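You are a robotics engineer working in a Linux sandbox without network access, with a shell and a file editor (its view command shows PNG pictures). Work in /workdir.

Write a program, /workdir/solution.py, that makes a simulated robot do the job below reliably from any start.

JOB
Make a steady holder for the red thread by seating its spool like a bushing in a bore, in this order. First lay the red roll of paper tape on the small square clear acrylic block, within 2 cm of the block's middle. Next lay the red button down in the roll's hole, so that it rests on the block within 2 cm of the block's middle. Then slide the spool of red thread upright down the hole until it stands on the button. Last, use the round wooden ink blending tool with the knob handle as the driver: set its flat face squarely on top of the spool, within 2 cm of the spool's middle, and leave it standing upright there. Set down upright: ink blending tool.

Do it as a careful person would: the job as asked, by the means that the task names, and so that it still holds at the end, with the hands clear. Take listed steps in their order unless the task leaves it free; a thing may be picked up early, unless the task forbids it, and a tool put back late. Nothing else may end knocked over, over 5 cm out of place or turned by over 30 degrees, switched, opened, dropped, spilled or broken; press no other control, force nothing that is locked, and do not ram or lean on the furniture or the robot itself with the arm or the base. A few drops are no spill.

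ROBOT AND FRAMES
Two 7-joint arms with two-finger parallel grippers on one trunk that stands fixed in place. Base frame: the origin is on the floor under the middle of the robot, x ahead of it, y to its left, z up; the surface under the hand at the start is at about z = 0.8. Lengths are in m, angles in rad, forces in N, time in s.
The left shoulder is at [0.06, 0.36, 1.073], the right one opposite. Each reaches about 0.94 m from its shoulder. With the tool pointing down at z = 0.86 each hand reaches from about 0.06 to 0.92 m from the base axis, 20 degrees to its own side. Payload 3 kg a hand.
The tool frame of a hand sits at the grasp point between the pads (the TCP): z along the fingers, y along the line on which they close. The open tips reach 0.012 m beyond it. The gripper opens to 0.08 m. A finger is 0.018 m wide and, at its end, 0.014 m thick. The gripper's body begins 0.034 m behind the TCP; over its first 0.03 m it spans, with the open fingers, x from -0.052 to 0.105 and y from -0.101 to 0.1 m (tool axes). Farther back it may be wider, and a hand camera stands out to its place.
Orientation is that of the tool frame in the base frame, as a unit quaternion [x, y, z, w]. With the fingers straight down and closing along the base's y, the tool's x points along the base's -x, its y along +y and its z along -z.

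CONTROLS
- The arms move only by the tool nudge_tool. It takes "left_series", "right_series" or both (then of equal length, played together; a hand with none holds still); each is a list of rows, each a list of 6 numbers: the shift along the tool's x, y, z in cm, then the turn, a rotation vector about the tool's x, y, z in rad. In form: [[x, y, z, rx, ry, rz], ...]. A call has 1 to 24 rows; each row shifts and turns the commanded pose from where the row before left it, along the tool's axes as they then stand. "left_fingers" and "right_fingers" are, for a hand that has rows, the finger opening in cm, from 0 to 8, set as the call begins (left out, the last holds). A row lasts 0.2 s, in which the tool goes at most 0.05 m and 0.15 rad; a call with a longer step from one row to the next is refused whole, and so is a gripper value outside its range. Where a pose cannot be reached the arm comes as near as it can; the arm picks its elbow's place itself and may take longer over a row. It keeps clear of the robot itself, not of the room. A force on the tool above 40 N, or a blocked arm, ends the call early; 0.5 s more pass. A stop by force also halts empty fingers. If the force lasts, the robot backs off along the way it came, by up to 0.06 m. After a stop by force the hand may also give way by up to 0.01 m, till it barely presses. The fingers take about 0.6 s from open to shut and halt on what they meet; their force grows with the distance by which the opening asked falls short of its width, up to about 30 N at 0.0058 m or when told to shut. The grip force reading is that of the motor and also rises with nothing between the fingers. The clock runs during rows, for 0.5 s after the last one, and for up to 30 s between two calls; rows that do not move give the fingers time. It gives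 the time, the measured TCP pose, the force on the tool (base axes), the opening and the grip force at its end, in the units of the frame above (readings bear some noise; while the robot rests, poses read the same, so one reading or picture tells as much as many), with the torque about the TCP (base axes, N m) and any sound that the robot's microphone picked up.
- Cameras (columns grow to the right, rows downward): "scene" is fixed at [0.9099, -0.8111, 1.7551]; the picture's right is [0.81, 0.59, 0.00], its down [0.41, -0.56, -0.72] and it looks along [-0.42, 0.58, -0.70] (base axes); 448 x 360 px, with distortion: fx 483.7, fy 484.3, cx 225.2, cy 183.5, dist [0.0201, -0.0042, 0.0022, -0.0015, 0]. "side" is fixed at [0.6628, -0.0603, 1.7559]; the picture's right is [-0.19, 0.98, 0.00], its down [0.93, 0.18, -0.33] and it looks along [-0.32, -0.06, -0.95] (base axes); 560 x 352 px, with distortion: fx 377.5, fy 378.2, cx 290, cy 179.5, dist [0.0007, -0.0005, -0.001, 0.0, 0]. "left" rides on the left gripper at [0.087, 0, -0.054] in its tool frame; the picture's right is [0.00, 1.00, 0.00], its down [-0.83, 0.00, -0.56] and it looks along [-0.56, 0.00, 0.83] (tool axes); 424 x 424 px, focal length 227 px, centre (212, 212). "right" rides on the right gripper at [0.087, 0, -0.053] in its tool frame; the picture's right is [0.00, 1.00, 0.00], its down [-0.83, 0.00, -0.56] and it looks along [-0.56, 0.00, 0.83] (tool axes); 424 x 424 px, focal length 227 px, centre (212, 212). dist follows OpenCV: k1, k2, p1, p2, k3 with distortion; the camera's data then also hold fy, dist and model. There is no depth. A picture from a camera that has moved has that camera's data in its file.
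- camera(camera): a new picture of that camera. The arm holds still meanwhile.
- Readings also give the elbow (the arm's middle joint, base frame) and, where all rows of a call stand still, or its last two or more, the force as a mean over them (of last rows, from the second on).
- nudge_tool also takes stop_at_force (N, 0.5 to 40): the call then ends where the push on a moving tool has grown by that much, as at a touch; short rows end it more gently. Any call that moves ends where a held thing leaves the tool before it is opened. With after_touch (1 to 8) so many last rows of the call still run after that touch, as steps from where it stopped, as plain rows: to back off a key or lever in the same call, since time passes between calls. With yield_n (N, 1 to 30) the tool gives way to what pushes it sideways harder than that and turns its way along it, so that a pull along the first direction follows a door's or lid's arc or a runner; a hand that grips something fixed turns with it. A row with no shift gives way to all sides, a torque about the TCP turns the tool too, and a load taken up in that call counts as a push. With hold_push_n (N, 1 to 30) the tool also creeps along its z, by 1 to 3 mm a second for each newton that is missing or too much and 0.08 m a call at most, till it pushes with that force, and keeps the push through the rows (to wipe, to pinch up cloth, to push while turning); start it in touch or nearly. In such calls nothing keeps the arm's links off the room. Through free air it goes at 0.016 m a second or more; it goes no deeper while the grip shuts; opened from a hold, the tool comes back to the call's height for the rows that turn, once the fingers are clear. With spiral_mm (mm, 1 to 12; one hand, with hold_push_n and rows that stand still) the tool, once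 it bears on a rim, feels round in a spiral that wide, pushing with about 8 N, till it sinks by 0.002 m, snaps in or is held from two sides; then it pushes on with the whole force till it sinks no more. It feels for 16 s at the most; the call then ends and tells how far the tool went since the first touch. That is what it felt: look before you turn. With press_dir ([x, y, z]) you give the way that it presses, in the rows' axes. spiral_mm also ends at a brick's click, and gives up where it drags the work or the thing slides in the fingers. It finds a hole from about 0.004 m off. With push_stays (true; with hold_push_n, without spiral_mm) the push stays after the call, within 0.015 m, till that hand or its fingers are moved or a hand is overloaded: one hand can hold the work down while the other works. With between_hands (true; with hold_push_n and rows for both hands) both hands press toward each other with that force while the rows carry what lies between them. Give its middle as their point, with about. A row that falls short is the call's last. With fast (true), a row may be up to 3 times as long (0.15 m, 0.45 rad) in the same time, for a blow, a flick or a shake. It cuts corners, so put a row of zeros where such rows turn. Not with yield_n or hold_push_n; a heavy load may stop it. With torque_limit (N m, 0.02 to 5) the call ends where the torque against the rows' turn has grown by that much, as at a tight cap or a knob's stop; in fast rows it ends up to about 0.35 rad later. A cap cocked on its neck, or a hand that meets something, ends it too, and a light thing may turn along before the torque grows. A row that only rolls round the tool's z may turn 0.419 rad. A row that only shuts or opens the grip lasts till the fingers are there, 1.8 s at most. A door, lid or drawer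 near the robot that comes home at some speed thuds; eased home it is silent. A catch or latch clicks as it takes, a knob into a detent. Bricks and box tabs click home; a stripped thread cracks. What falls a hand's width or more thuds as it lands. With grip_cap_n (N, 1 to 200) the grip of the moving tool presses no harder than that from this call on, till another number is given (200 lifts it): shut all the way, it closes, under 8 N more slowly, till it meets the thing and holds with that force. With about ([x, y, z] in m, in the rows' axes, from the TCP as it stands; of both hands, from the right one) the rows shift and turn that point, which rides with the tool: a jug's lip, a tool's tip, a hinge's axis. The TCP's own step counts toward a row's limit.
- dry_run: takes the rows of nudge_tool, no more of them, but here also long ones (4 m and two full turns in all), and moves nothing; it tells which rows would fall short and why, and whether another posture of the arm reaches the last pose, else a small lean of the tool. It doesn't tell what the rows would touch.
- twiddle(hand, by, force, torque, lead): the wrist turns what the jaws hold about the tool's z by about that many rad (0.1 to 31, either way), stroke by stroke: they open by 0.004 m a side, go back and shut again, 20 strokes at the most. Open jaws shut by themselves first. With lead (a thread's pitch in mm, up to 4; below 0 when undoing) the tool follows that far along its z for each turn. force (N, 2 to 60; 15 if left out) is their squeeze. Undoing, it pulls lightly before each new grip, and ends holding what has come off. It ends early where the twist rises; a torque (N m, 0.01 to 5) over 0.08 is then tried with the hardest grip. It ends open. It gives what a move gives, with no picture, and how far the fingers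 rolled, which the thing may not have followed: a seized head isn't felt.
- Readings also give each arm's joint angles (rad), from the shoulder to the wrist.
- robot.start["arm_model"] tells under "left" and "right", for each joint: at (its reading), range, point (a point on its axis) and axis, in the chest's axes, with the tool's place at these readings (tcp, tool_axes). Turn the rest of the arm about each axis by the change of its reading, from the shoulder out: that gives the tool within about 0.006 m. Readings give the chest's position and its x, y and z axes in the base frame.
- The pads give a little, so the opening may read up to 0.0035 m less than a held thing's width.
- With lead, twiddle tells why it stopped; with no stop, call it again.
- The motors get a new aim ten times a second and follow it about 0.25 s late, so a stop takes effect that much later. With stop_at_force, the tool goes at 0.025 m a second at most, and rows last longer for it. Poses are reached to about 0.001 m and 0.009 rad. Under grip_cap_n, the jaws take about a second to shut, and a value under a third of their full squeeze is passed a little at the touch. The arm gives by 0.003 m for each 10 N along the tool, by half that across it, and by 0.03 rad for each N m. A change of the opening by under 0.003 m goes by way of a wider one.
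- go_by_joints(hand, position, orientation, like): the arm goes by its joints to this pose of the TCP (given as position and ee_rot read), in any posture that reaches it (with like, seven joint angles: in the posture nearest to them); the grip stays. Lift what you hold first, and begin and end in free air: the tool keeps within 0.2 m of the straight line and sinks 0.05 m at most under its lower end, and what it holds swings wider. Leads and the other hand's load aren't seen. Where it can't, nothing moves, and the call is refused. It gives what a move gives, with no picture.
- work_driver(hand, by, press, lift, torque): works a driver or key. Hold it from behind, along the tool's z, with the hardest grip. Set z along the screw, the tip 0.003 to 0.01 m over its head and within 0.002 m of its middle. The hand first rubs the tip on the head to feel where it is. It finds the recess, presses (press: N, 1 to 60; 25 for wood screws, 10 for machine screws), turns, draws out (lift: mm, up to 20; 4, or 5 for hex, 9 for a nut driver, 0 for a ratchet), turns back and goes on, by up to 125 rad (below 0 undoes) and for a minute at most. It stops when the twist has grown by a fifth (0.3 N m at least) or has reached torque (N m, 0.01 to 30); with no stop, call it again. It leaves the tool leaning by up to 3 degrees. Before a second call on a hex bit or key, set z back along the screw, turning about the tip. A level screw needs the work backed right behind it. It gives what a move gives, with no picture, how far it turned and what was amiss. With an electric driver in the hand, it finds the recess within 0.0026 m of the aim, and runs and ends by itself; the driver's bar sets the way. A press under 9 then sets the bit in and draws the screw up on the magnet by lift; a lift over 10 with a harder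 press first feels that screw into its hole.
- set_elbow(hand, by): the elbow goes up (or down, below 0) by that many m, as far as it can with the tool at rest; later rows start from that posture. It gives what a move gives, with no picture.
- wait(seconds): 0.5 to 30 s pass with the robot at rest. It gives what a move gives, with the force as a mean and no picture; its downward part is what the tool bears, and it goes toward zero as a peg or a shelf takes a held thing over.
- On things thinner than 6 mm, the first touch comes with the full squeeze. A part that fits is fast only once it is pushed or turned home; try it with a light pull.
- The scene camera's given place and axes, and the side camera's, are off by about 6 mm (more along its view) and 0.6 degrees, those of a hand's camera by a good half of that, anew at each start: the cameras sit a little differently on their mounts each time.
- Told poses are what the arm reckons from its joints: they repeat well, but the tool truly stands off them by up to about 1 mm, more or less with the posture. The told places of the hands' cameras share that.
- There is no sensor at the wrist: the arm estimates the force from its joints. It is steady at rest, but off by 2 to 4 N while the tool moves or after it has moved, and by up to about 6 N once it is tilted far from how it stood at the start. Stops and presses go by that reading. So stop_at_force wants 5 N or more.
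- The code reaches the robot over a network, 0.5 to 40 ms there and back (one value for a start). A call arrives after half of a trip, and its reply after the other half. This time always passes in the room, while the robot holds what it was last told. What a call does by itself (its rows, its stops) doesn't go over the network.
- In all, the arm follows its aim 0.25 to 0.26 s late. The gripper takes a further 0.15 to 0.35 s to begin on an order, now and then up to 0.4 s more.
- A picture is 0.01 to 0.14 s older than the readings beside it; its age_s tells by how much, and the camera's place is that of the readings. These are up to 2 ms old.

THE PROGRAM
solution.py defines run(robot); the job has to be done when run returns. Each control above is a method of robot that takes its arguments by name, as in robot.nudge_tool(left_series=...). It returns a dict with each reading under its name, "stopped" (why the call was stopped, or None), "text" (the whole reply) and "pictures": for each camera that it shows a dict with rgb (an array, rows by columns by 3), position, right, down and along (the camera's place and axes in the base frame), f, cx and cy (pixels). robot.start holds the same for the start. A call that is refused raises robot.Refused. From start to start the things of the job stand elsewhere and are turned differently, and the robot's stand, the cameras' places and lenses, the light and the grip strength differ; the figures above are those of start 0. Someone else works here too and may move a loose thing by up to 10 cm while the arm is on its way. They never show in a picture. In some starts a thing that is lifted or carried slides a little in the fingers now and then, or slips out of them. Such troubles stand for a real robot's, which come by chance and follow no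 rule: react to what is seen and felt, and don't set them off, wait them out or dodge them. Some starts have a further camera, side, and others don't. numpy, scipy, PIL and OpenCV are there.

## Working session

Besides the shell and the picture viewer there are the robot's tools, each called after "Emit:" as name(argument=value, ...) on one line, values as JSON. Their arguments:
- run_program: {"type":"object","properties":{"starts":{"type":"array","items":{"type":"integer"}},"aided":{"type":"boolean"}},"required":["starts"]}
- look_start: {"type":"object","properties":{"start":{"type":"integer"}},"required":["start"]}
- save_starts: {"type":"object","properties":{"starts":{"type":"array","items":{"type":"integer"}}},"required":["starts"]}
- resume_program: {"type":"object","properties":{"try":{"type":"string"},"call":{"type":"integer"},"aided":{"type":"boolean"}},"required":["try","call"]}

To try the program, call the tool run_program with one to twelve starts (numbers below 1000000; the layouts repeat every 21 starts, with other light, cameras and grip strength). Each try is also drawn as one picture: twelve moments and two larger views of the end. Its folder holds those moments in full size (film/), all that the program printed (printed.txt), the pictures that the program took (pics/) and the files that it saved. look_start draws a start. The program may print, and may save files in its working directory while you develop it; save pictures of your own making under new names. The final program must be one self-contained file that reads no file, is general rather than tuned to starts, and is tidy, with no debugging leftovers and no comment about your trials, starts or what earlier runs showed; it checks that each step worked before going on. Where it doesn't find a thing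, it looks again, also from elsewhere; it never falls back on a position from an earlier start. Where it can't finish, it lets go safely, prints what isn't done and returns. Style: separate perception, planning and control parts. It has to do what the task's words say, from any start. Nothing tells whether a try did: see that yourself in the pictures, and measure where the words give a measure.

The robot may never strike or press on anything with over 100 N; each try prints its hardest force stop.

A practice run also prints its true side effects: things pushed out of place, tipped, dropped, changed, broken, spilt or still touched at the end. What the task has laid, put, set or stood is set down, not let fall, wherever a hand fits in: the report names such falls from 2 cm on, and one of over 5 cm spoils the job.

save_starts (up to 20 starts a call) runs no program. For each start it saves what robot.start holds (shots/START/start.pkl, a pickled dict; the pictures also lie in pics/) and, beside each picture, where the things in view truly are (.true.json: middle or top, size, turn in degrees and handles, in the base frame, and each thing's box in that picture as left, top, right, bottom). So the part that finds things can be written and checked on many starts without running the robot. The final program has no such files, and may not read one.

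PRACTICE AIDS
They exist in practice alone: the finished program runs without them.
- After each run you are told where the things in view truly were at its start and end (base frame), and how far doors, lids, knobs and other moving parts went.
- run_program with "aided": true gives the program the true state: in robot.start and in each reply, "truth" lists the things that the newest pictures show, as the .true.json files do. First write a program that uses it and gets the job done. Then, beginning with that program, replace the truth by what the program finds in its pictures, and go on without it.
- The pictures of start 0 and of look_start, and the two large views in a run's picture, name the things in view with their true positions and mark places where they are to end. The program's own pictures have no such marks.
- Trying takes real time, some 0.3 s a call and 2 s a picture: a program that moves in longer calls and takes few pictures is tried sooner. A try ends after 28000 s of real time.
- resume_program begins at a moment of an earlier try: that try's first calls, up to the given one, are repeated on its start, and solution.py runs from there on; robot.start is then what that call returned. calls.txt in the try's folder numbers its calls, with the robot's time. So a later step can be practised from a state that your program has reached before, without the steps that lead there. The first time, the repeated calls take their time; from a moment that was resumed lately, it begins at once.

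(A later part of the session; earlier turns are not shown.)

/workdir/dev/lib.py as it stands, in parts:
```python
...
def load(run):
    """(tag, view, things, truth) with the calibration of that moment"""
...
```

Emit:
run_program(starts=[131,132,133,134,135,136,137,138,139,140,141])

```text
start 131: the program ran to its end; ended at 1034 s after 533 calls; force stops 0; side effects: block large was pushed out of place; picture: runs/048_start131/film.png
truly, at the start (base frame, m): red paper tape roll middle [0.449, -0.205, 0.807], turned 91.0 degrees; small acrylic block middle [0.612, -0.058, 0.809], turned -75.0 degrees; button middle [0.493, -0.133, 0.802], turned 178.0 degrees; thread spool middle [0.467, 0.376, 0.821], turned -129.0 degrees; ink blending tool middle [0.441, -0.08, 0.832], turned 130.0 degrees; large acrylic block middle [0.555, 0.225, 0.806], turned -82.0 degrees; white background card middle [0.57, 0.35, 0.8], turned -94.0 degrees; button middle [0.455, -0.25, 0.802], turned -90.0 degrees; cream note card middle [0.655, 0.225, 0.8], turned -87.0 degrees; medium silver snowflake middle [0.627, -0.048, 0.804], turned -88.0 degrees; white card panel middle [0.668, -0.055, 0.804], turned -129.0 degrees; large silver snowflake middle [0.684, -0.084, 0.804], turned -33.0 degrees; grid paper pad middle [0.674, -0.061, 0.802], turned -90.0 degrees; noel stamp middle [0.735, 0.32, 0.813], turned -100.0 degrees; small silver snowflake middle [0.669, -0.017, 0.804], turned -67.0 degrees; blue ink pad lid middle [0.755, 0.225, 0.812], turned -95.0 degrees
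truly, at the end (base frame, m): red paper tape roll middle [0.465, 0.374, 0.814], turned 95.0 degrees; small acrylic block middle [0.613, -0.059, 0.809], turned -75.0 degrees; button middle [0.528, -0.093, 0.805], turned 74.0 degrees; thread spool middle [0.456, 0.375, 0.836], turned -67.0 degrees; ink blending tool middle [0.446, -0.087, 0.832], turned -45.0 degrees; fine-tip glue bottle middle [0.455, -0.45, 0.812], turned -90.0 degrees; art brush middle [0.515, 0.57, 0.805], turned -88.0 degrees; die press crank middle [0.647, -0.695, 0.926], turned to 0.0 degrees (shut 0.0, open 1440.0); glue nozzle middle [0.495, -0.45, 0.812], turned -90.0 degrees; large acrylic block middle [0.435, 0.424, 0.806], turned -66.0 degrees; medium snowflake die middle [0.545, -0.575, 0.8], turned -90.0 degrees; gold glitter card middle [0.545, -0.68, 0.8], turned -86.0 degrees; teal pen cap middle [0.529, -0.47, 0.806], turned 92.0 degrees; red square card middle [0.545, -0.785, 0.8], turned -93.0 degrees; silver pen cap middle [0.569, -0.474, 0.806], turned 95.0 degrees; teal sparkle pen middle [0.527, -0.415, 0.806], turned 92.0 degrees
truly, parts that move: third advent drawer slides from 0 (shut) to 92 (open) mm: 0 at the start, 0 to 0 on the way, 0 at the end; second advent drawer slides from 0 (shut) to 92 (open) mm: 0 at the start, 0 to 0 on the way, 0 at the end; star punch button slides from 0 (shut) to 8 (open) mm: -0 at the start, -0 to -0 on the way, -0 at the end; first advent drawer slides from 0 (shut) to 92 (open) mm: 0 at the start, 0 to 0 on the way, 0 at the end; die press crank turns from 0 (shut) to 1440 (open) degrees: 0 at the start, 0 to 0 on the way, 0 at the end
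Trouble: the red button slipped out of the fingers
Trouble: the thread spool does not stand upright in the middle of the roll's hole
Trouble: the thread spool does not stand where it was set
Trouble: the thread spool does not stand where it was set
Trouble: the tape roll is no longer in its place
Trouble: the tape roll does not stand where it was set
Trouble: the tape roll is nowhere to be seen
Trouble: the tape roll is nowhere to be seen
Trouble: the tape roll is nowhere to be seen
Trouble: the tape roll is nowhere to be seen
Trouble: the tape roll is nowhere to be seen
Trouble: the tape roll is nowhere to be seen
Trouble: the tape roll is nowhere to be seen
Trouble: the tape roll is nowhere to be seen
Not done: lay the tape roll on the block
Not done: lay the red button in the roll's hole
Not done: slide the spool into the roll's hole
Not done: stand the blending tool on the spool

start 132: the program ran to its end; ended at 567 s after 277 calls; force stops 0; side effects: none; picture: runs/048_start132/film.png
truly, at the start (base frame, m): red paper tape roll middle [0.317, -0.061, 0.807], turned 175.0 degrees; small acrylic block middle [0.612, -0.058, 0.809], turned -75.0 degrees; button middle [0.274, -0.264, 0.802], turned 49.0 degrees; thread spool middle [0.362, 0.291, 0.821], turned -41.0 degrees; ink blending tool middle [0.389, 0.189, 0.832], turned 159.0 degrees; large silver snowflake middle [0.684, -0.084, 0.804], turned -33.0 degrees; aqua snowflake middle [0.781, -0.228, 0.817], turned -77.0 degrees; grid paper pad middle [0.674, -0.061, 0.802], turned -90.0 degrees; white card panel middle [0.668, -0.055, 0.804], turned -129.0 degrees; practice card middle [0.806, -0.193, 0.816], turned -100.0 degrees; scratched cutting plate middle [0.8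, -0.208, 0.814], turned -96.0 degrees; yellow plastic shim middle [0.808, -0.209, 0.812], turned -93.0 degrees; medium silver snowflake middle [0.627, -0.048, 0.804], turned -88.0 degrees; frosted base plate middle [0.802, -0.212, 0.807], turned -97.0 degrees; large acrylic block middle [0.555, 0.225, 0.806], turned -82.0 degrees; white background card middle [0.57, 0.35, 0.8], turned -94.0 degrees
truly, at the end (base frame, m): red paper tape roll middle [0.614, -0.06, 0.822], turned 94.0 degrees; small acrylic block middle [0.613, -0.058, 0.809], turned -75.0 degrees; button middle [0.614, -0.06, 0.816], turned -64.0 degrees; thread spool middle [0.614, -0.06, 0.85], turned -167.0 degrees; ink blending tool middle [0.616, -0.059, 0.904], turned -141.0 degrees; fine-tip glue bottle middle [0.455, -0.45, 0.812], turned -90.0 degrees; art brush middle [0.515, 0.57, 0.805], turned -88.0 degrees; die press crank middle [0.647, -0.695, 0.926], turned to 0.0 degrees (shut 0.0, open 1440.0); glue nozzle middle [0.495, -0.45, 0.812], turned -90.0 degrees; medium snowflake die middle [0.545, -0.575, 0.8], turned -90.0 degrees; gold glitter card middle [0.545, -0.68, 0.8], turned -86.0 degrees; teal pen cap middle [0.529, -0.47, 0.806], turned 92.0 degrees; red square card middle [0.545, -0.785, 0.8], turned -93.0 degrees; silver pen cap middle [0.569, -0.474, 0.806], turned 95.0 degrees; powdered gift tag middle [0.6, 0.65, 0.8], turned -96.0 degrees; teal sparkle pen middle [0.527, -0.415, 0.806], turned 92.0 degrees
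truly, parts that move: third advent drawer slides from 0 (shut) to 92 (open) mm: 0 at the start, 0 to 0 on the way, 0 at the end; second advent drawer slides from 0 (shut) to 92 (open) mm: 0 at the start, 0 to 0 on the way, 0 at the end; die press crank turns from 0 (shut) to 1440 (open) degrees: 0 at the start, 0 to 0 on the way, 0 at the end; star punch button slides from 0 (shut) to 8 (open) mm: -0 at the start, -0 to -0 on the way, -0 at the end
Trouble: the tape roll slipped out of the fingers
Trouble: the tape roll slipped out of the fingers
Trouble: the red button slipped out of the fingers
Trouble: the red button slipped out of the fingers
Trouble: the red button slipped out of the fingers
Not done: the spool does not stand on the button: it stopped in the roll's hole about 10 mm above it and was not forced

start 133: the program ran to its end; ended at 343 s after 176 calls; force stops 0; side effects: none; picture: runs/048_start133/film.png
truly, at the start (base frame, m): red paper tape roll middle [0.598, 0.025, 0.807], turned 89.0 degrees; small acrylic block middle [0.862, 0.042, 0.809], turned -75.0 degrees; button middle [0.57, -0.231, 0.802], turned 48.0 degrees; thread spool middle [0.627, 0.212, 0.821], turned -163.0 degrees; ink blending tool middle [0.536, 0.088, 0.832], turned -68.0 degrees; button middle [0.705, -0.15, 0.802], turned -90.0 degrees; teal sparkle pen middle [0.777, -0.315, 0.806], turned 92.0 degrees; fine-tip glue bottle middle [0.705, -0.35, 0.812], turned -90.0 degrees; glue nozzle middle [0.745, -0.35, 0.812], turned -90.0 degrees; silver sparkle pen middle [0.814, -0.318, 0.806], turned 95.0 degrees; gold sparkle pen middle [0.851, -0.322, 0.806], turned 98.0 degrees; teal pen cap middle [0.779, -0.37, 0.806], turned 92.0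 degrees; wax picker middle [0.885, -0.297, 0.804], turned -3.0 degrees; silver pen cap middle [0.819, -0.374, 0.806], turned 95.0 degrees; large acrylic block middle [0.805, 0.325, 0.806], turned -82.0 degrees; gold pen cap middle [0.858, -0.377, 0.806], turned 98.0 degrees
truly, at the end (base frame, m): red paper tape roll middle [0.865, 0.043, 0.822], turned -81.0 degrees; small acrylic block middle [0.863, 0.042, 0.809], turned -75.0 degrees; button middle [0.864, 0.044, 0.816], turned -104.0 degrees; thread spool middle [0.865, 0.043, 0.85], turned 10.0 degrees; ink blending tool middle [0.865, 0.043, 0.904], turned 121.0 degrees
Trouble: the thread spool does not stand upright in the middle of the roll's hole
Not done: the spool does not stand on the button: it stopped in the roll's hole about 12 mm above it and was not forced

start 134: the program ran to its end; ended at 269 s after 142 calls; force stops 0; side effects: none; picture: runs/048_start134/film.png
truly, at the start (base frame, m): red paper tape roll middle [0.478, -0.038, 0.807], turned -151.0 degrees; small acrylic block middle [0.612, -0.008, 0.809], turned -75.0 degrees; button middle [0.444, -0.302, 0.802], turned 157.0 degrees; thread spool middle [0.444, 0.068, 0.821], turned -31.0 degrees; ink blending tool middle [0.381, -0.065, 0.832], turned 173.0 degrees; small silver snowflake middle [0.669, 0.033, 0.804], turned -67.0 degrees; silver sparkle pen middle [0.564, -0.368, 0.806], turned 95.0 degrees; teal sparkle pen middle [0.527, -0.365, 0.806], turned 92.0 degrees; gold sparkle pen middle [0.601, -0.372, 0.806], turned 98.0 degrees; wax picker middle [0.635, -0.347, 0.804], turned -3.0 degrees; large acrylic block middle [0.555, 0.275, 0.806], turned -82.0 degrees; medium silver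 snowflake middle [0.627, 0.002, 0.804], turned -88.0 degrees; button middle [0.455, -0.2, 0.802], turned -90.0 degrees; cream note card middle [0.655, 0.275, 0.8], turned -87.0 degrees; white card panel middle [0.668, -0.005, 0.804], turned -129.0 degrees; grid paper pad middle [0.674, -0.011, 0.802], turned -90.0 degrees
truly, at the end (base frame, m): red paper tape roll middle [0.613, -0.011, 0.822], turned -67.0 degrees; small acrylic block middle [0.613, -0.008, 0.809], turned -75.0 degrees; button middle [0.614, -0.011, 0.816], turned 93.0 degrees; thread spool middle [0.614, -0.011, 0.85], turned -117.0 degrees; ink blending tool middle [0.613, -0.01, 0.904], turned 102.0 degrees; die press crank middle [0.647, -0.645, 0.926], turned to 0.0 degrees (shut 0.0, open 1440.0); gold glitter card middle [0.545, -0.63, 0.8], turned -86.0 degrees; medium snowflake die middle [0.545, -0.525, 0.8], turned -90.0 degrees; fine-tip glue bottle middle [0.455, -0.4, 0.812], turned -90.0 degrees; red square card middle [0.545, -0.735, 0.8], turned -93.0 degrees; glue nozzle middle [0.495, -0.4, 0.812], turned -90.0 degrees; teal pen cap middle [0.529, -0.42, 0.806], turned 92.0 degrees; silver pen cap middle [0.569, -0.424, 0.806], turned 95.0 degrees
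truly, parts that move: third advent drawer slides from 0 (shut) to 92 (open) mm: 0 at the start, 0 to 0 on the way, 0 at the end; die press crank turns from 0 (shut) to 1440 (open) degrees: 0 at the start, 0 to 0 on the way, 0 at the end
Not done: the spool does not stand on the button: it stopped in the roll's hole about 12 mm above it and was not forced

start 135: the program ran to its end; ended at 318 s after 165 calls; force stops 0; side effects: none; picture: runs/048_start135/film.png
truly, at the start (base frame, m): red paper tape roll middle [0.386, -0.15, 0.807], turned 68.0 degrees; small acrylic block middle [0.612, -0.108, 0.809], turned -75.0 degrees; button middle [0.475, -0.349, 0.802], turned -122.0 degrees; thread spool middle [0.399, 0.083, 0.821], turned 161.0 degrees; ink blending tool middle [0.316, 0.11, 0.832], turned -61.0 degrees; cream note card middle [0.655, 0.175, 0.8], turned -87.0 degrees; large acrylic block middle [0.555, 0.175, 0.806], turned -82.0 degrees; blue ink pad lid middle [0.755, 0.175, 0.812], turned -95.0 degrees; noel stamp middle [0.735, 0.27, 0.813], turned -100.0 degrees; blue ink pad middle [0.755, 0.175, 0.807], turned -95.0 degrees; white background card middle [0.57, 0.3, 0.8], turned -94.0 degrees; joy stamp middle [0.8, 0.275, 0.813], turned -84.0 degrees; button middle [0.455, -0.3, 0.802], turned -90.0 degrees; star punch button middle [0.785, 0.415, 0.838], slid to -0.0 (shut 0.0, open 0.008); teal sparkle pen middle [0.527, -0.465, 0.806], turned 92.0 degrees; star punch middle [0.789, 0.415, 0.817], turned -90.0 degrees
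truly, at the end (base frame, m): red paper tape roll middle [0.614, -0.109, 0.822], turned -4.0 degrees; small acrylic block middle [0.613, -0.108, 0.809], turned -75.0 degrees; button middle [0.614, -0.108, 0.816], turned -10.0 degrees; thread spool middle [0.614, -0.109, 0.85], turned 133.0 degrees; ink blending tool middle [0.615, -0.109, 0.904], turned -8.0 degrees; fine-tip glue bottle middle [0.455, -0.5, 0.812], turned -90.0 degrees; glue nozzle middle [0.495, -0.5, 0.812], turned -90.0 degrees; teal pen cap middle [0.529, -0.52, 0.806], turned 92.0 degrees; medium snowflake die middle [0.545, -0.625, 0.8], turned -90.0 degrees; die press crank middle [0.647, -0.745, 0.926], turned to 0.0 degrees (shut 0.0, open 1440.0); gold glitter card middle [0.545, -0.73, 0.8], turned -86.0 degrees; silver pen cap middle [0.569, -0.524, 0.806], turned 95.0 degrees; teal sparkle pen middle [0.527, -0.465, 0.806], turned 92.0 degrees; silver sparkle pen middle [0.564, -0.468, 0.806], turned 95.0 degrees; gold pen cap middle [0.608, -0.527, 0.806], turned 98.0 degrees; red square card middle [0.545, -0.835, 0.8], turned -93.0 degrees
truly, parts that move: star punch button slides from 0 (shut) to 8 (open) mm: -0 at the start, -0 to -0 on the way, -0 at the end; second advent drawer slides from 0 (shut) to 92 (open) mm: 0 at the start, 0 to 0 on the way, 0 at the end; die press bed slides from 0 (shut) to 220 (open) mm: 0 at the start, 0 to 0 on the way, 0 at the end; die press crank turns from 0 (shut) to 1440 (open) degrees: 0 at the start, 0 to 0 on the way, 0 at the end
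Not done: the spool does not stand on the button: it stopped in the roll's hole about 12 mm above it and was not forced

start 136: the program ran to its end; ended at 263 s after 135 calls; force stops 0; side effects: none; picture: runs/048_start136/film.png
truly, at the start (base frame, m): red paper tape roll middle [0.312, -0.089, 0.807], turned 141.0 degrees; small acrylic block middle [0.612, -0.008, 0.809], turned -75.0 degrees; button middle [0.375, -0.008, 0.802], turned -165.0 degrees; thread spool middle [0.413, 0.167, 0.821], turned -76.0 degrees; ink blending tool middle [0.42, 0.32, 0.832], turned 46.0 degrees; button middle [0.455, -0.2, 0.802], turned -90.0 degrees; large acrylic block middle [0.555, 0.275, 0.806], turned -82.0 degrees; medium silver snowflake middle [0.627, 0.002, 0.804], turned -88.0 degrees; white background card middle [0.57, 0.4, 0.8], turned -94.0 degrees; white card panel middle [0.668, -0.005, 0.804], turned -129.0 degrees; grid paper pad middle [0.674, -0.011, 0.802], turned -90.0 degrees; small silver snowflake middle [0.669, 0.033, 0.804], turned -67.0 degrees; large silver snowflake middle [0.684, -0.034, 0.804], turned -33.0 degrees; cream note card middle [0.655, 0.275, 0.8], turned -87.0 degrees; teal sparkle pen middle [0.527, -0.365, 0.806], turned 92.0 degrees; silver sparkle pen middle [0.564, -0.368, 0.806], turned 95.0 degrees
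truly, at the end (base frame, m): red paper tape roll middle [0.615, -0.012, 0.822], turned 78.0 degrees; small acrylic block middle [0.613, -0.008, 0.809], turned -75.0 degrees; button middle [0.615, -0.012, 0.816], turned 121.0 degrees; thread spool middle [0.615, -0.012, 0.85], turned -170.0 degrees; ink blending tool middle [0.615, -0.012, 0.904], turned -71.0 degrees; die press crank middle [0.647, -0.645, 0.926], turned to 0.0 degrees (shut 0.0, open 1440.0); gold glitter card middle [0.545, -0.63, 0.8], turned -86.0 degrees; medium snowflake die middle [0.545, -0.525, 0.8], turned -90.0 degrees; fine-tip glue bottle middle [0.455, -0.4, 0.812], turned -90.0 degrees; red square card middle [0.545, -0.735, 0.8], turned -93.0 degrees; glue nozzle middle [0.495, -0.4, 0.812], turned -90.0 degrees; teal pen cap middle [0.529, -0.42, 0.806], turned 92.0 degrees; silver pen cap middle [0.569, -0.424, 0.806], turned 95.0 degrees
truly, parts that move: third advent drawer slides from 0 (shut) to 92 (open) mm: 0 at the start, 0 to 0 on the way, 0 at the end; die press crank turns from 0 (shut) to 1440 (open) degrees: 0 at the start, 0 to 0 on the way, 0 at the end
Not done: the spool does not stand on the button: it stopped in the roll's hole about 12 mm above it and was not forced

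start 137: the program ran to its end; ended at 279 s after 141 calls; force stops 0; side effects: none; picture: runs/048_start137/film.png
truly, at the start (base frame, m): red paper tape roll middle [0.453, -0.152, 0.807], turned 178.0 degrees; small acrylic block middle [0.662, -0.008, 0.809], turned -75.0 degrees; button middle [0.529, -0.237, 0.802], turned 15.0 degrees; thread spool middle [0.47, 0.342, 0.821], turned -110.0 degrees; ink blending tool middle [0.499, 0.271, 0.832], turned -133.0 degrees; button middle [0.505, -0.2, 0.802], turned -90.0 degrees; large acrylic block middle [0.605, 0.275, 0.806], turned -82.0 degrees; white background card middle [0.62, 0.4, 0.8], turned -94.0 degrees; medium silver snowflake middle [0.677, 0.003, 0.804], turned -88.0 degrees; teal sparkle pen middle [0.577, -0.364, 0.806], turned 92.0 degrees; large silver snowflake middle [0.734, -0.034, 0.804], turned -33.0 degrees; silver sparkle pen middle [0.614, -0.368, 0.806], turned 95.0 degrees; white card panel middle [0.718, -0.005, 0.804], turned -129.0 degrees; grid paper pad middle [0.724, -0.011, 0.802], turned -90.0 degrees; gold sparkle pen middle [0.651, -0.372, 0.806], turned 98.0 degrees; wax picker middle [0.685, -0.347, 0.804], turned -3.0 degrees
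truly, at the end (base frame, m): red paper tape roll middle [0.665, -0.011, 0.822], turned 109.0 degrees; small acrylic block middle [0.663, -0.008, 0.809], turned -75.0 degrees; button middle [0.664, -0.01, 0.816], turned -69.0 degrees; thread spool middle [0.665, -0.011, 0.85], turned -169.0 degrees; ink blending tool middle [0.665, -0.009, 0.904], turned 117.0 degrees; art brush middle [0.565, 0.62, 0.805], turned -88.0 degrees; fine-tip glue bottle middle [0.505, -0.4, 0.812], turned -90.0 degrees; gold glitter card middle [0.595, -0.63, 0.8], turned -86.0 degrees; die press crank middle [0.697, -0.645, 0.926], turned to 0.0 degrees (shut 0.0, open 1440.0); medium snowflake die middle [0.595, -0.525, 0.8], turned -90.0 degrees; red square card middle [0.595, -0.735, 0.8], turned -93.0 degrees; glue nozzle middle [0.545, -0.4, 0.812], turned -90.0 degrees; teal pen cap middle [0.579, -0.42, 0.806], turned 92.0 degrees
truly, parts that move: star punch button slides from 0 (shut) to 8 (open) mm: -0 at the start, -0 to -0 on the way, -0 at the end; die press crank turns from 0 (shut) to 1440 (open) degrees: 0 at the start, 0 to 0 on the way, 0 at the end
Not done: the spool does not stand on the button: it stopped in the roll's hole about 12 mm above it and was not forced

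start 138: the program ran to its end; ended at 488 s after 245 calls; force stops 0; side effects: none; picture: runs/048_start138/film.png
truly, at the start (base frame, m): red paper tape roll middle [0.351, -0.222, 0.807], turned -99.0 degrees; small acrylic block middle [0.612, -0.058, 0.809], turned -75.0 degrees; button middle [0.469, -0.198, 0.802], turned 61.0 degrees; thread spool middle [0.352, 0.154, 0.821], turned 98.0 degrees; ink blending tool middle [0.474, 0.296, 0.832], turned 38.0 degrees; large acrylic block middle [0.555, 0.225, 0.806], turned -82.0 degrees; cream note card middle [0.655, 0.225, 0.8], turned -87.0 degrees; white background card middle [0.57, 0.35, 0.8], turned -94.0 degrees; wax picker middle [0.635, -0.397, 0.804], turned -3.0 degrees; gold sparkle pen middle [0.601, -0.422, 0.806], turned 98.0 degrees; silver sparkle pen middle [0.564, -0.418, 0.806], turned 95.0 degrees; teal sparkle pen middle [0.527, -0.415, 0.806], turned 92.0 degrees; blue ink pad lid middle [0.755, 0.225, 0.812], turned -95.0 degrees; aqua snowflake middle [0.781, -0.228, 0.817], turned -77.0 degrees; button middle [0.455, -0.25, 0.802], turned -90.0 degrees; blue ink pad middle [0.755, 0.225, 0.807], turned -95.0 degrees
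truly, at the end (base frame, m): red paper tape roll middle [0.615, -0.06, 0.822], turned 169.0 degrees; small acrylic block middle [0.613, -0.058, 0.809], turned -75.0 degrees; button middle [0.614, -0.061, 0.816], turned -11.0 degrees; thread spool middle [0.615, -0.06, 0.85], turned 5.0 degrees; ink blending tool middle [0.616, -0.06, 0.904], turned -81.0 degrees; art brush middle [0.515, 0.57, 0.805], turned -88.0 degrees; fine-tip glue bottle middle [0.455, -0.45, 0.812], turned -90.0 degrees; die press crank middle [0.647, -0.695, 0.926], turned to 0.0 degrees (shut 0.0, open 1440.0); glue nozzle middle [0.495, -0.45, 0.812], turned -90.0 degrees; medium snowflake die middle [0.545, -0.575, 0.8], turned -90.0 degrees; gold glitter card middle [0.545, -0.68, 0.8], turned -86.0 degrees; teal pen cap middle [0.529, -0.47, 0.806], turned 92.0 degrees; powdered gift tag middle [0.6, 0.65, 0.8], turned -96.0 degrees; red square card middle [0.545, -0.785, 0.8], turned -93.0 degrees; silver pen cap middle [0.569, -0.474, 0.806], turned 95.0 degrees; teal sparkle pen middle [0.527, -0.415, 0.806], turned 92.0 degrees
truly, parts that move: third advent drawer slides from 0 (shut) to 92 (open) mm: 0 at the start, 0 to 0 on the way, 0 at the end; second advent drawer slides from 0 (shut) to 92 (open) mm: 0 at the start, 0 to 0 on the way, 0 at the end; star punch button slides from 0 (shut) to 8 (open) mm: -0 at the start, -0 to -0 on the way, -0 at the end; die press crank turns from 0 (shut) to 1440 (open) degrees: 0 at the start, 0 to 0 on the way, 0 at the end
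Trouble: the tape roll slipped out of the fingers
Trouble: the tape roll slipped out of the fingers
Trouble: the tape roll slipped out of the fingers
Not done: the spool does not stand on the button: it stopped in the roll's hole about 12 mm above it and was not forced

start 139: the program ran to its end; ended at 310 s after 157 calls; force stops 0; side effects: none; picture: runs/048_start139/film.png
truly, at the start (base frame, m): red paper tape roll middle [0.415, -0.08, 0.807], turned 54.0 degrees; small acrylic block middle [0.712, -0.058, 0.809], turned -75.0 degrees; button middle [0.368, -0.225, 0.802], turned 15.0 degrees; thread spool middle [0.477, 0.347, 0.821], turned 139.0 degrees; ink blending tool middle [0.449, 0.15, 0.832], turned 44.0 degrees; medium silver snowflake middle [0.727, -0.047, 0.804], turned -88.0 degrees; white card panel middle [0.768, -0.055, 0.804], turned -129.0 degrees; large silver snowflake middle [0.784, -0.084, 0.804], turned -33.0 degrees; grid paper pad middle [0.774, -0.061, 0.802], turned -90.0 degrees; small silver snowflake middle [0.769, -0.017, 0.804], turned -67.0 degrees; button middle [0.555, -0.25, 0.802], turned -90.0 degrees; white background card middle [0.67, 0.35, 0.8], turned -94.0 degrees; large acrylic block middle [0.655, 0.225, 0.806], turned -82.0 degrees; aqua snowflake middle [0.882, -0.228, 0.817], turned -77.0 degrees; scratched cutting plate middle [0.901, -0.207, 0.814], turned -96.0 degrees; practice card middle [0.906, -0.193, 0.816], turned -100.0 degrees
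truly, at the end (base frame, m): red paper tape roll middle [0.715, -0.06, 0.822], turned 130.0 degrees; small acrylic block middle [0.713, -0.058, 0.809], turned -75.0 degrees; button middle [0.714, -0.061, 0.816], turned 121.0 degrees; thread spool middle [0.715, -0.06, 0.85], turned 18.0 degrees; ink blending tool middle [0.715, -0.059, 0.904], turned 105.0 degrees; fine-tip glue bottle middle [0.555, -0.45, 0.812], turned -90.0 degrees; glue nozzle middle [0.595, -0.45, 0.812], turned -90.0 degrees
truly, parts that move: star punch button slides from 0 (shut) to 8 (open) mm: -0 at the start, -0 to -0 on the way, -0 at the end
Not done: the spool does not stand on the button: it stopped in the roll's hole about 11 mm above it and was not forced

start 140: the program ran to its end; ended at 293 s after 154 calls; force stops 0; side effects: none; picture: runs/048_start140/film.png
truly, at the start (base frame, m): red paper tape roll middle [0.37, -0.2, 0.807], turned -168.0 degrees; small acrylic block middle [0.612, -0.008, 0.809], turned -75.0 degrees; button middle [0.462, -0.336, 0.802], turned 15.0 degrees; thread spool middle [0.496, 0.062, 0.821], turned 2.0 degrees; ink blending tool middle [0.383, 0.068, 0.832], turned -7.0 degrees; glue nozzle middle [0.495, -0.4, 0.812], turned -90.0 degrees; fine-tip glue bottle middle [0.455, -0.4, 0.812], turned -90.0 degrees; teal sparkle pen middle [0.527, -0.365, 0.806], turned 92.0 degrees; silver sparkle pen middle [0.564, -0.368, 0.806], turned 95.0 degrees; teal pen cap middle [0.529, -0.42, 0.806], turned 92.0 degrees; gold sparkle pen middle [0.601, -0.372, 0.806], turned 98.0 degrees; silver pen cap middle [0.569, -0.424, 0.806], turned 95.0 degrees; gold pen cap middle [0.608, -0.427, 0.806], turned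 98.0 degrees; wax picker middle [0.635, -0.347, 0.804], turned -3.0 degrees; button middle [0.455, -0.2, 0.802], turned -90.0 degrees; medium silver snowflake middle [0.627, 0.002, 0.804], turned -88.0 degrees
truly, at the end (base frame, m): red paper tape roll middle [0.614, -0.01, 0.822], turned 129.0 degrees; small acrylic block middle [0.612, -0.008, 0.809], turned -75.0 degrees; button middle [0.614, -0.01, 0.816], turned 133.0 degrees; thread spool middle [0.614, -0.01, 0.85], turned -10.0 degrees; ink blending tool middle [0.614, -0.01, 0.904], turned 62.0 degrees; art brush middle [0.515, 0.62, 0.805], turned -88.0 degrees; die press crank middle [0.647, -0.645, 0.926], turned to 0.0 degrees (shut 0.0, open 1440.0); gold glitter card middle [0.545, -0.63, 0.8], turned -86.0 degrees; medium snowflake die middle [0.545, -0.525, 0.8], turned -90.0 degrees; fine-tip glue bottle middle [0.455, -0.4, 0.812], turned -90.0 degrees; red square card middle [0.545, -0.735, 0.8], turned -93.0 degrees; glue nozzle middle [0.495, -0.4, 0.812], turned -90.0 degrees; teal pen cap middle [0.529, -0.42, 0.806], turned 92.0 degrees; silver pen cap middle [0.569, -0.424, 0.806], turned 95.0 degrees
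truly, parts that move: third advent drawer slides from 0 (shut) to 92 (open) mm: 0 at the start, 0 to 0 on the way, 0 at the end; die press crank turns from 0 (shut) to 1440 (open) degrees: 0 at the start, 0 to 0 on the way, 0 at the end
Not done: the spool does not stand on the button: it stopped in the roll's hole about 11 mm above it and was not forced

start 141: the program ran to its end; ended at 264 s after 135 calls; force stops 0; side effects: none; picture: runs/048_start141/film.png
truly, at the start (base frame, m): red paper tape roll middle [0.454, 0.029, 0.807], turned -105.0 degrees; small acrylic block middle [0.612, -0.058, 0.809], turned -75.0 degrees; button middle [0.36, -0.348, 0.802], turned 28.0 degrees; thread spool middle [0.493, -0.03, 0.821], turned 8.0 degrees; ink blending tool middle [0.381, -0.029, 0.832], turned 6.0 degrees; large acrylic block middle [0.555, 0.225, 0.806], turned -82.0 degrees; cream note card middle [0.655, 0.225, 0.8], turned -87.0 degrees; small silver snowflake middle [0.669, -0.017, 0.804], turned -67.0 degrees; medium silver snowflake middle [0.627, -0.047, 0.804], turned -88.0 degrees; teal sparkle pen middle [0.527, -0.414, 0.806], turned 92.0 degrees; silver sparkle pen middle [0.564, -0.418, 0.806], turned 95.0 degrees; gold sparkle pen middle [0.601, -0.422, 0.806], turned 98.0 degrees; glue nozzle middle [0.495, -0.45, 0.812], turned -90.0 degrees; white card panel middle [0.668, -0.055, 0.804], turned -129.0 degrees; wax picker middle [0.635, -0.397, 0.804], turned -3.0 degrees; fine-tip glue bottle middle [0.455, -0.45, 0.812], turned -90.0 degrees
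truly, at the end (base frame, m): red paper tape roll middle [0.615, -0.06, 0.822], turned -118.0 degrees; small acrylic block middle [0.613, -0.058, 0.809], turned -75.0 degrees; button middle [0.615, -0.061, 0.816], turned -32.0 degrees; thread spool middle [0.615, -0.061, 0.85], turned 28.0 degrees; ink blending tool middle [0.615, -0.061, 0.904], turned -71.0 degrees; art brush middle [0.515, 0.57, 0.805], turned -88.0 degrees; fine-tip glue bottle middle [0.455, -0.45, 0.812], turned -90.0 degrees; die press crank middle [0.647, -0.695, 0.926], turned to 0.0 degrees (shut 0.0, open 1440.0); glue nozzle middle [0.495, -0.45, 0.812], turned -90.0 degrees; medium snowflake die middle [0.545, -0.575, 0.8], turned -90.0 degrees; gold glitter card middle [0.545, -0.68, 0.8], turned -86.0 degrees; teal pen cap middle [0.529, -0.47, 0.806], turned 92.0 degrees; powdered gift tag middle [0.6, 0.65, 0.8], turned -96.0 degrees; red square card middle [0.545, -0.785, 0.8], turned -93.0 degrees; silver pen cap middle [0.569, -0.474, 0.806], turned 95.0 degrees; teal sparkle pen middle [0.527, -0.414, 0.806], turned 92.0 degrees
truly, parts that move: third advent drawer slides from 0 (shut) to 92 (open) mm: 0 at the start, 0 to 0 on the way, 0 at the end; second advent drawer slides from 0 (shut) to 92 (open) mm: 0 at the start, 0 to 0 on the way, 0 at the end; die press crank turns from 0 (shut) to 1440 (open) degrees: 0 at the start, 0 to 0 on the way, 0 at the end
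Not done: the spool does not stand on the button: it stopped in the roll's hole about 12 mm above it and was not forced
```

View /workdir/runs/048_start131/film.png

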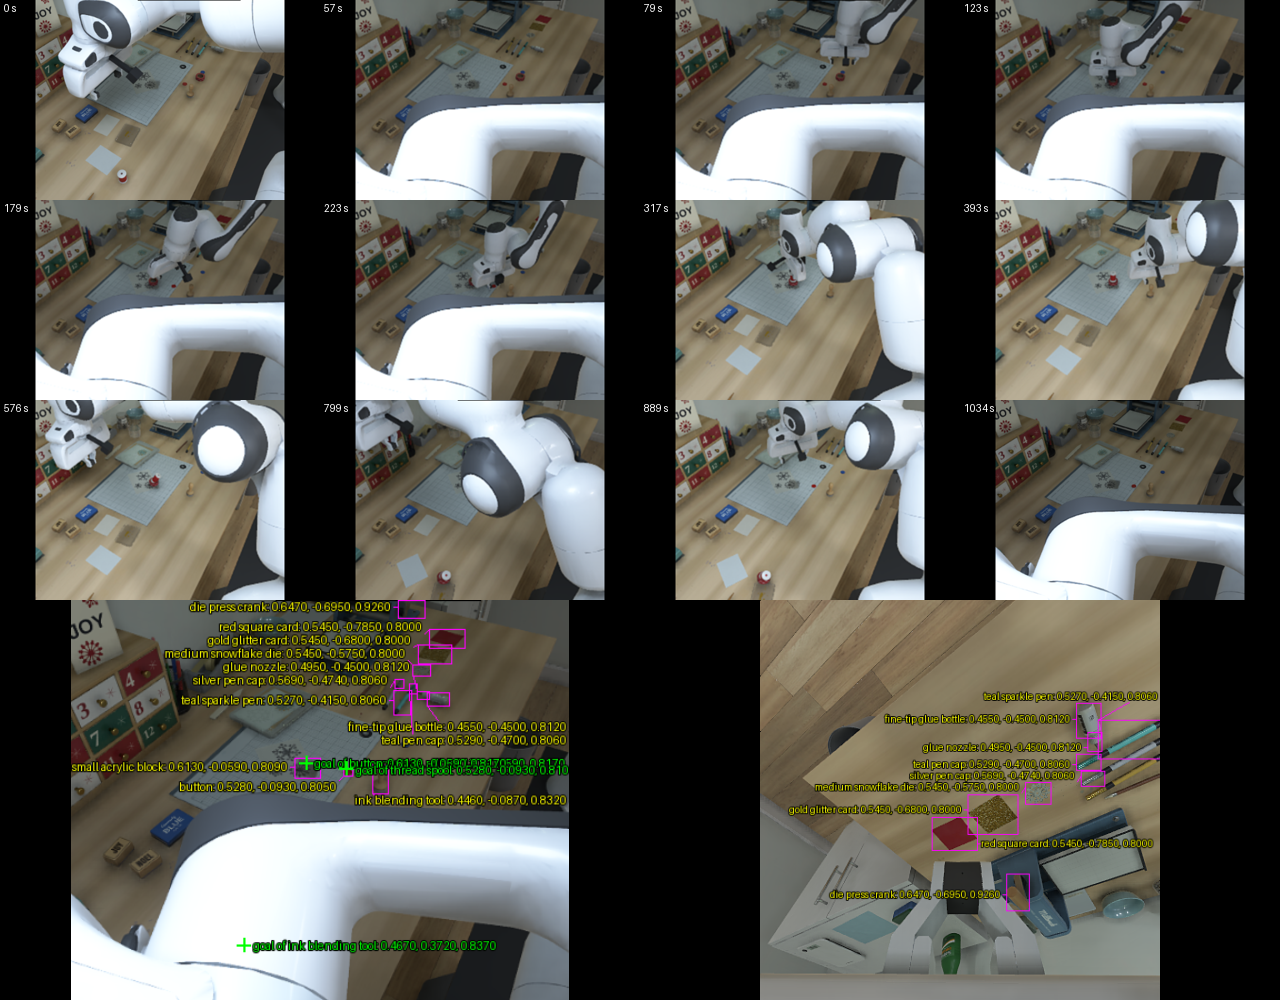

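```bash
cd /workdir/runs/048_start131; ls pics | grep png | tr '\n' ' ' | sed 's/\.png//g'; grep -c camera calls.txt; cat pics/003_left.json | head -c 600
```

```text
000_left 000_right 000_scene 000_side 003_left 004_right 008_left 009_right 013_left 014_right 018_left 021_left 025_left 032_right 035_right 037_right 040_right 042_right 045_right 048_right 050_right 055_right 064_right 066_right 079_right 082_right 084_right 087_right 091_right 107_right 109_right 113_right 117_right 119_right 123_right 126_right 128_right 140_right 149_right 154_left 156_left 158_left 160_left 162_left 165_left 167_left 169_left 172_left 183_left 190_left 196_left 200_left 202_left 206_left 208_left 213_left 219_left 226_left 231_left 233_left 235_left 237_left 243_left 248_left 257_left 259_left 261_left 263_left 266_left 268_left 271_left 273_left 275_left 277_left 279_left 281_left 289_left 303_left 305_left 308_left 312_left 313_right 316_left 317_right 320_left 321_right 325_left 327_left 332_left 335_left 337_left 340_left 346_left 351_left 353_left 355_left 367_left 369_left 372_left 374_left 376_left 379_left 382_left 384_left 386_left 388_left 392_left 405_left 407_left 410_left 413_left 414_right 417_left 418_right 421_left 422_right 428_left 429_right 432_left 433_right 436_left 437_right 440_left 441_right 444_left 445_right 448_left 449_right 453_left 454_right 457_left 459_left 462_left 465_left 466_right 469_left 470_right 474_left 475_right 479_left 480_right 483_left 484_right 487_left 488_right 491_left 492_right 495_left 496_right 499_left 500_right 503_left 504_right 508_left 510_left 513_left 516_left 517_right 520_left 521_right 524_left 525_right 530_left 531_right 534_left 535_right 538_left 539_right 543_left 544_right 547_left 549_left 552_left 554_left 556_left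 559_left 561_left 563_left 567_left 569_left 571_left 574_left 576_left 578_left 581_left 181
{"position": [0.2824, 0.2003, 1.1455], "right": [0.002, 1.0, 0.0018], "down": [0.9016, -0.0025, 0.4328], "along": [0.4328, 0.0008, -0.9015], "f": 227.1, "cx": 212.0, "cy": 212.0, "age_s": 0.029}
```

```bash
cd /workdir/dev; cat > t56.py <<'E'
import cv2,json,numpy as np,sys
d='/workdir/runs/048_start131/pics/'
def crop(n,p,h=75,k=2.1):
    im=cv2.imread(d+n+'.png'); j=json.load(open(d+n+'.json'))
    q=np.array(p)-j['position']; z=q@j['along']
    c=np.array([q@j['right'],q@j['down']])*j['f']/z+212
    c=c.round().astype(int).clip(h,424-h)
    o=cv2.resize(im[c[1]-h:c[1]+h,c[0]-h:c[0]+h],None,fx=k,fy=k,interpolation=cv2.INTER_CUBIC)
    o=np.clip(o*1.4,0,255).astype(np.uint8)
    cv2.putText(o,n,(3,14),0,.5,(0,255,0),1); return o
A=[crop(n+'_left',[.614,-.06,.84]) for n in '183 190 196 200 202 206 208 213 219 226 231 233 235 237 243 248 257 259 261 289'.split()]
cv2.imwrite('a.png',np.vstack([np.hstack(A[i:i+5]) for i in range(0,20,5)]))
E
python3 t56.py
```

```text
(no output)
```

View /workdir/dev/a.png

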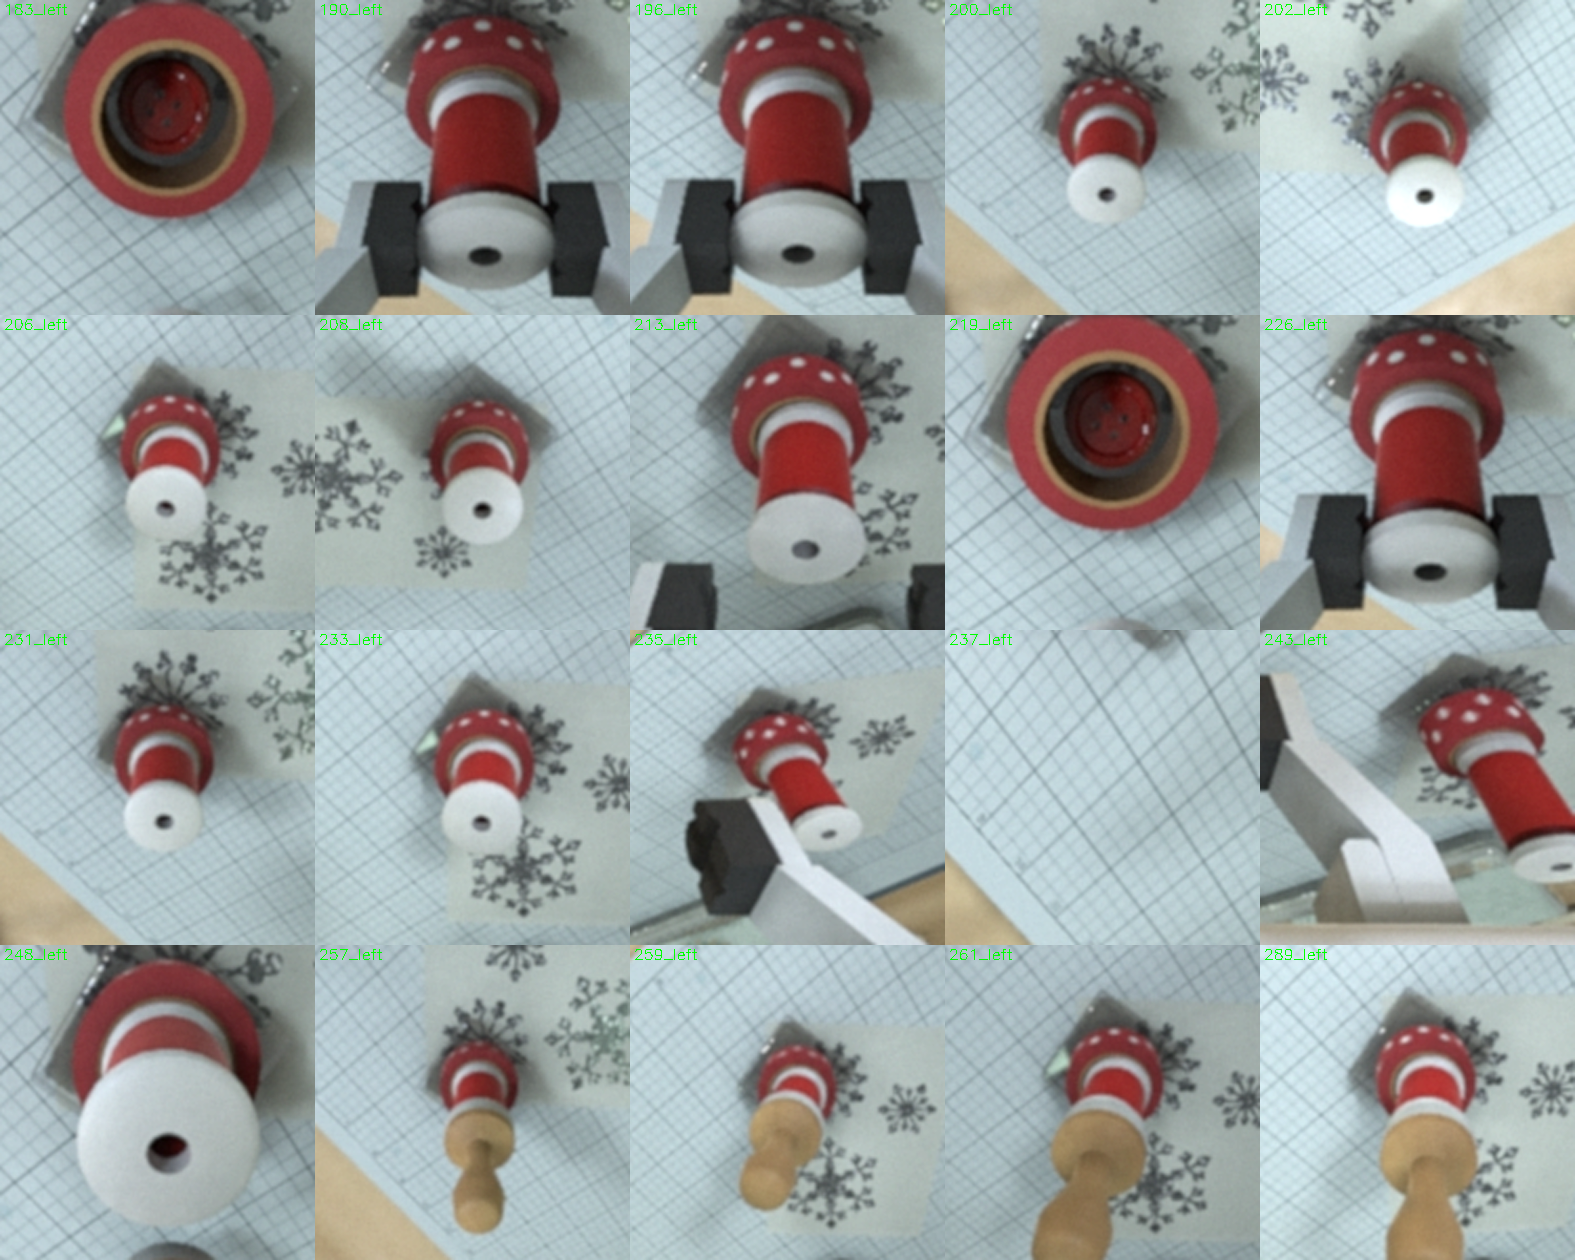

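```bash
cd /workdir/dev; sed -i "s/^A=.*/A=[crop(n+'_left',[.614,-.06,.85],90,1.75) for n in '263 266 268 271 273 275 277 279 281 303 305 308 325 327 332 335 337 340 346 351 353 355 367 369 372 374 376 379 382 392'.split()]/; s/range(0,20,5)/range(0,30,6)/; s/i:i+5/i:i+6/" t56.py; python3 t56.py; python3 -c "
import cv2; a=cv2.imread('a.png'); cv2.imwrite('a.png',cv2.resize(a,None,fx=.85,fy=.85,interpolation=cv2.INTER_AREA))"
```

```text
(no output)
```

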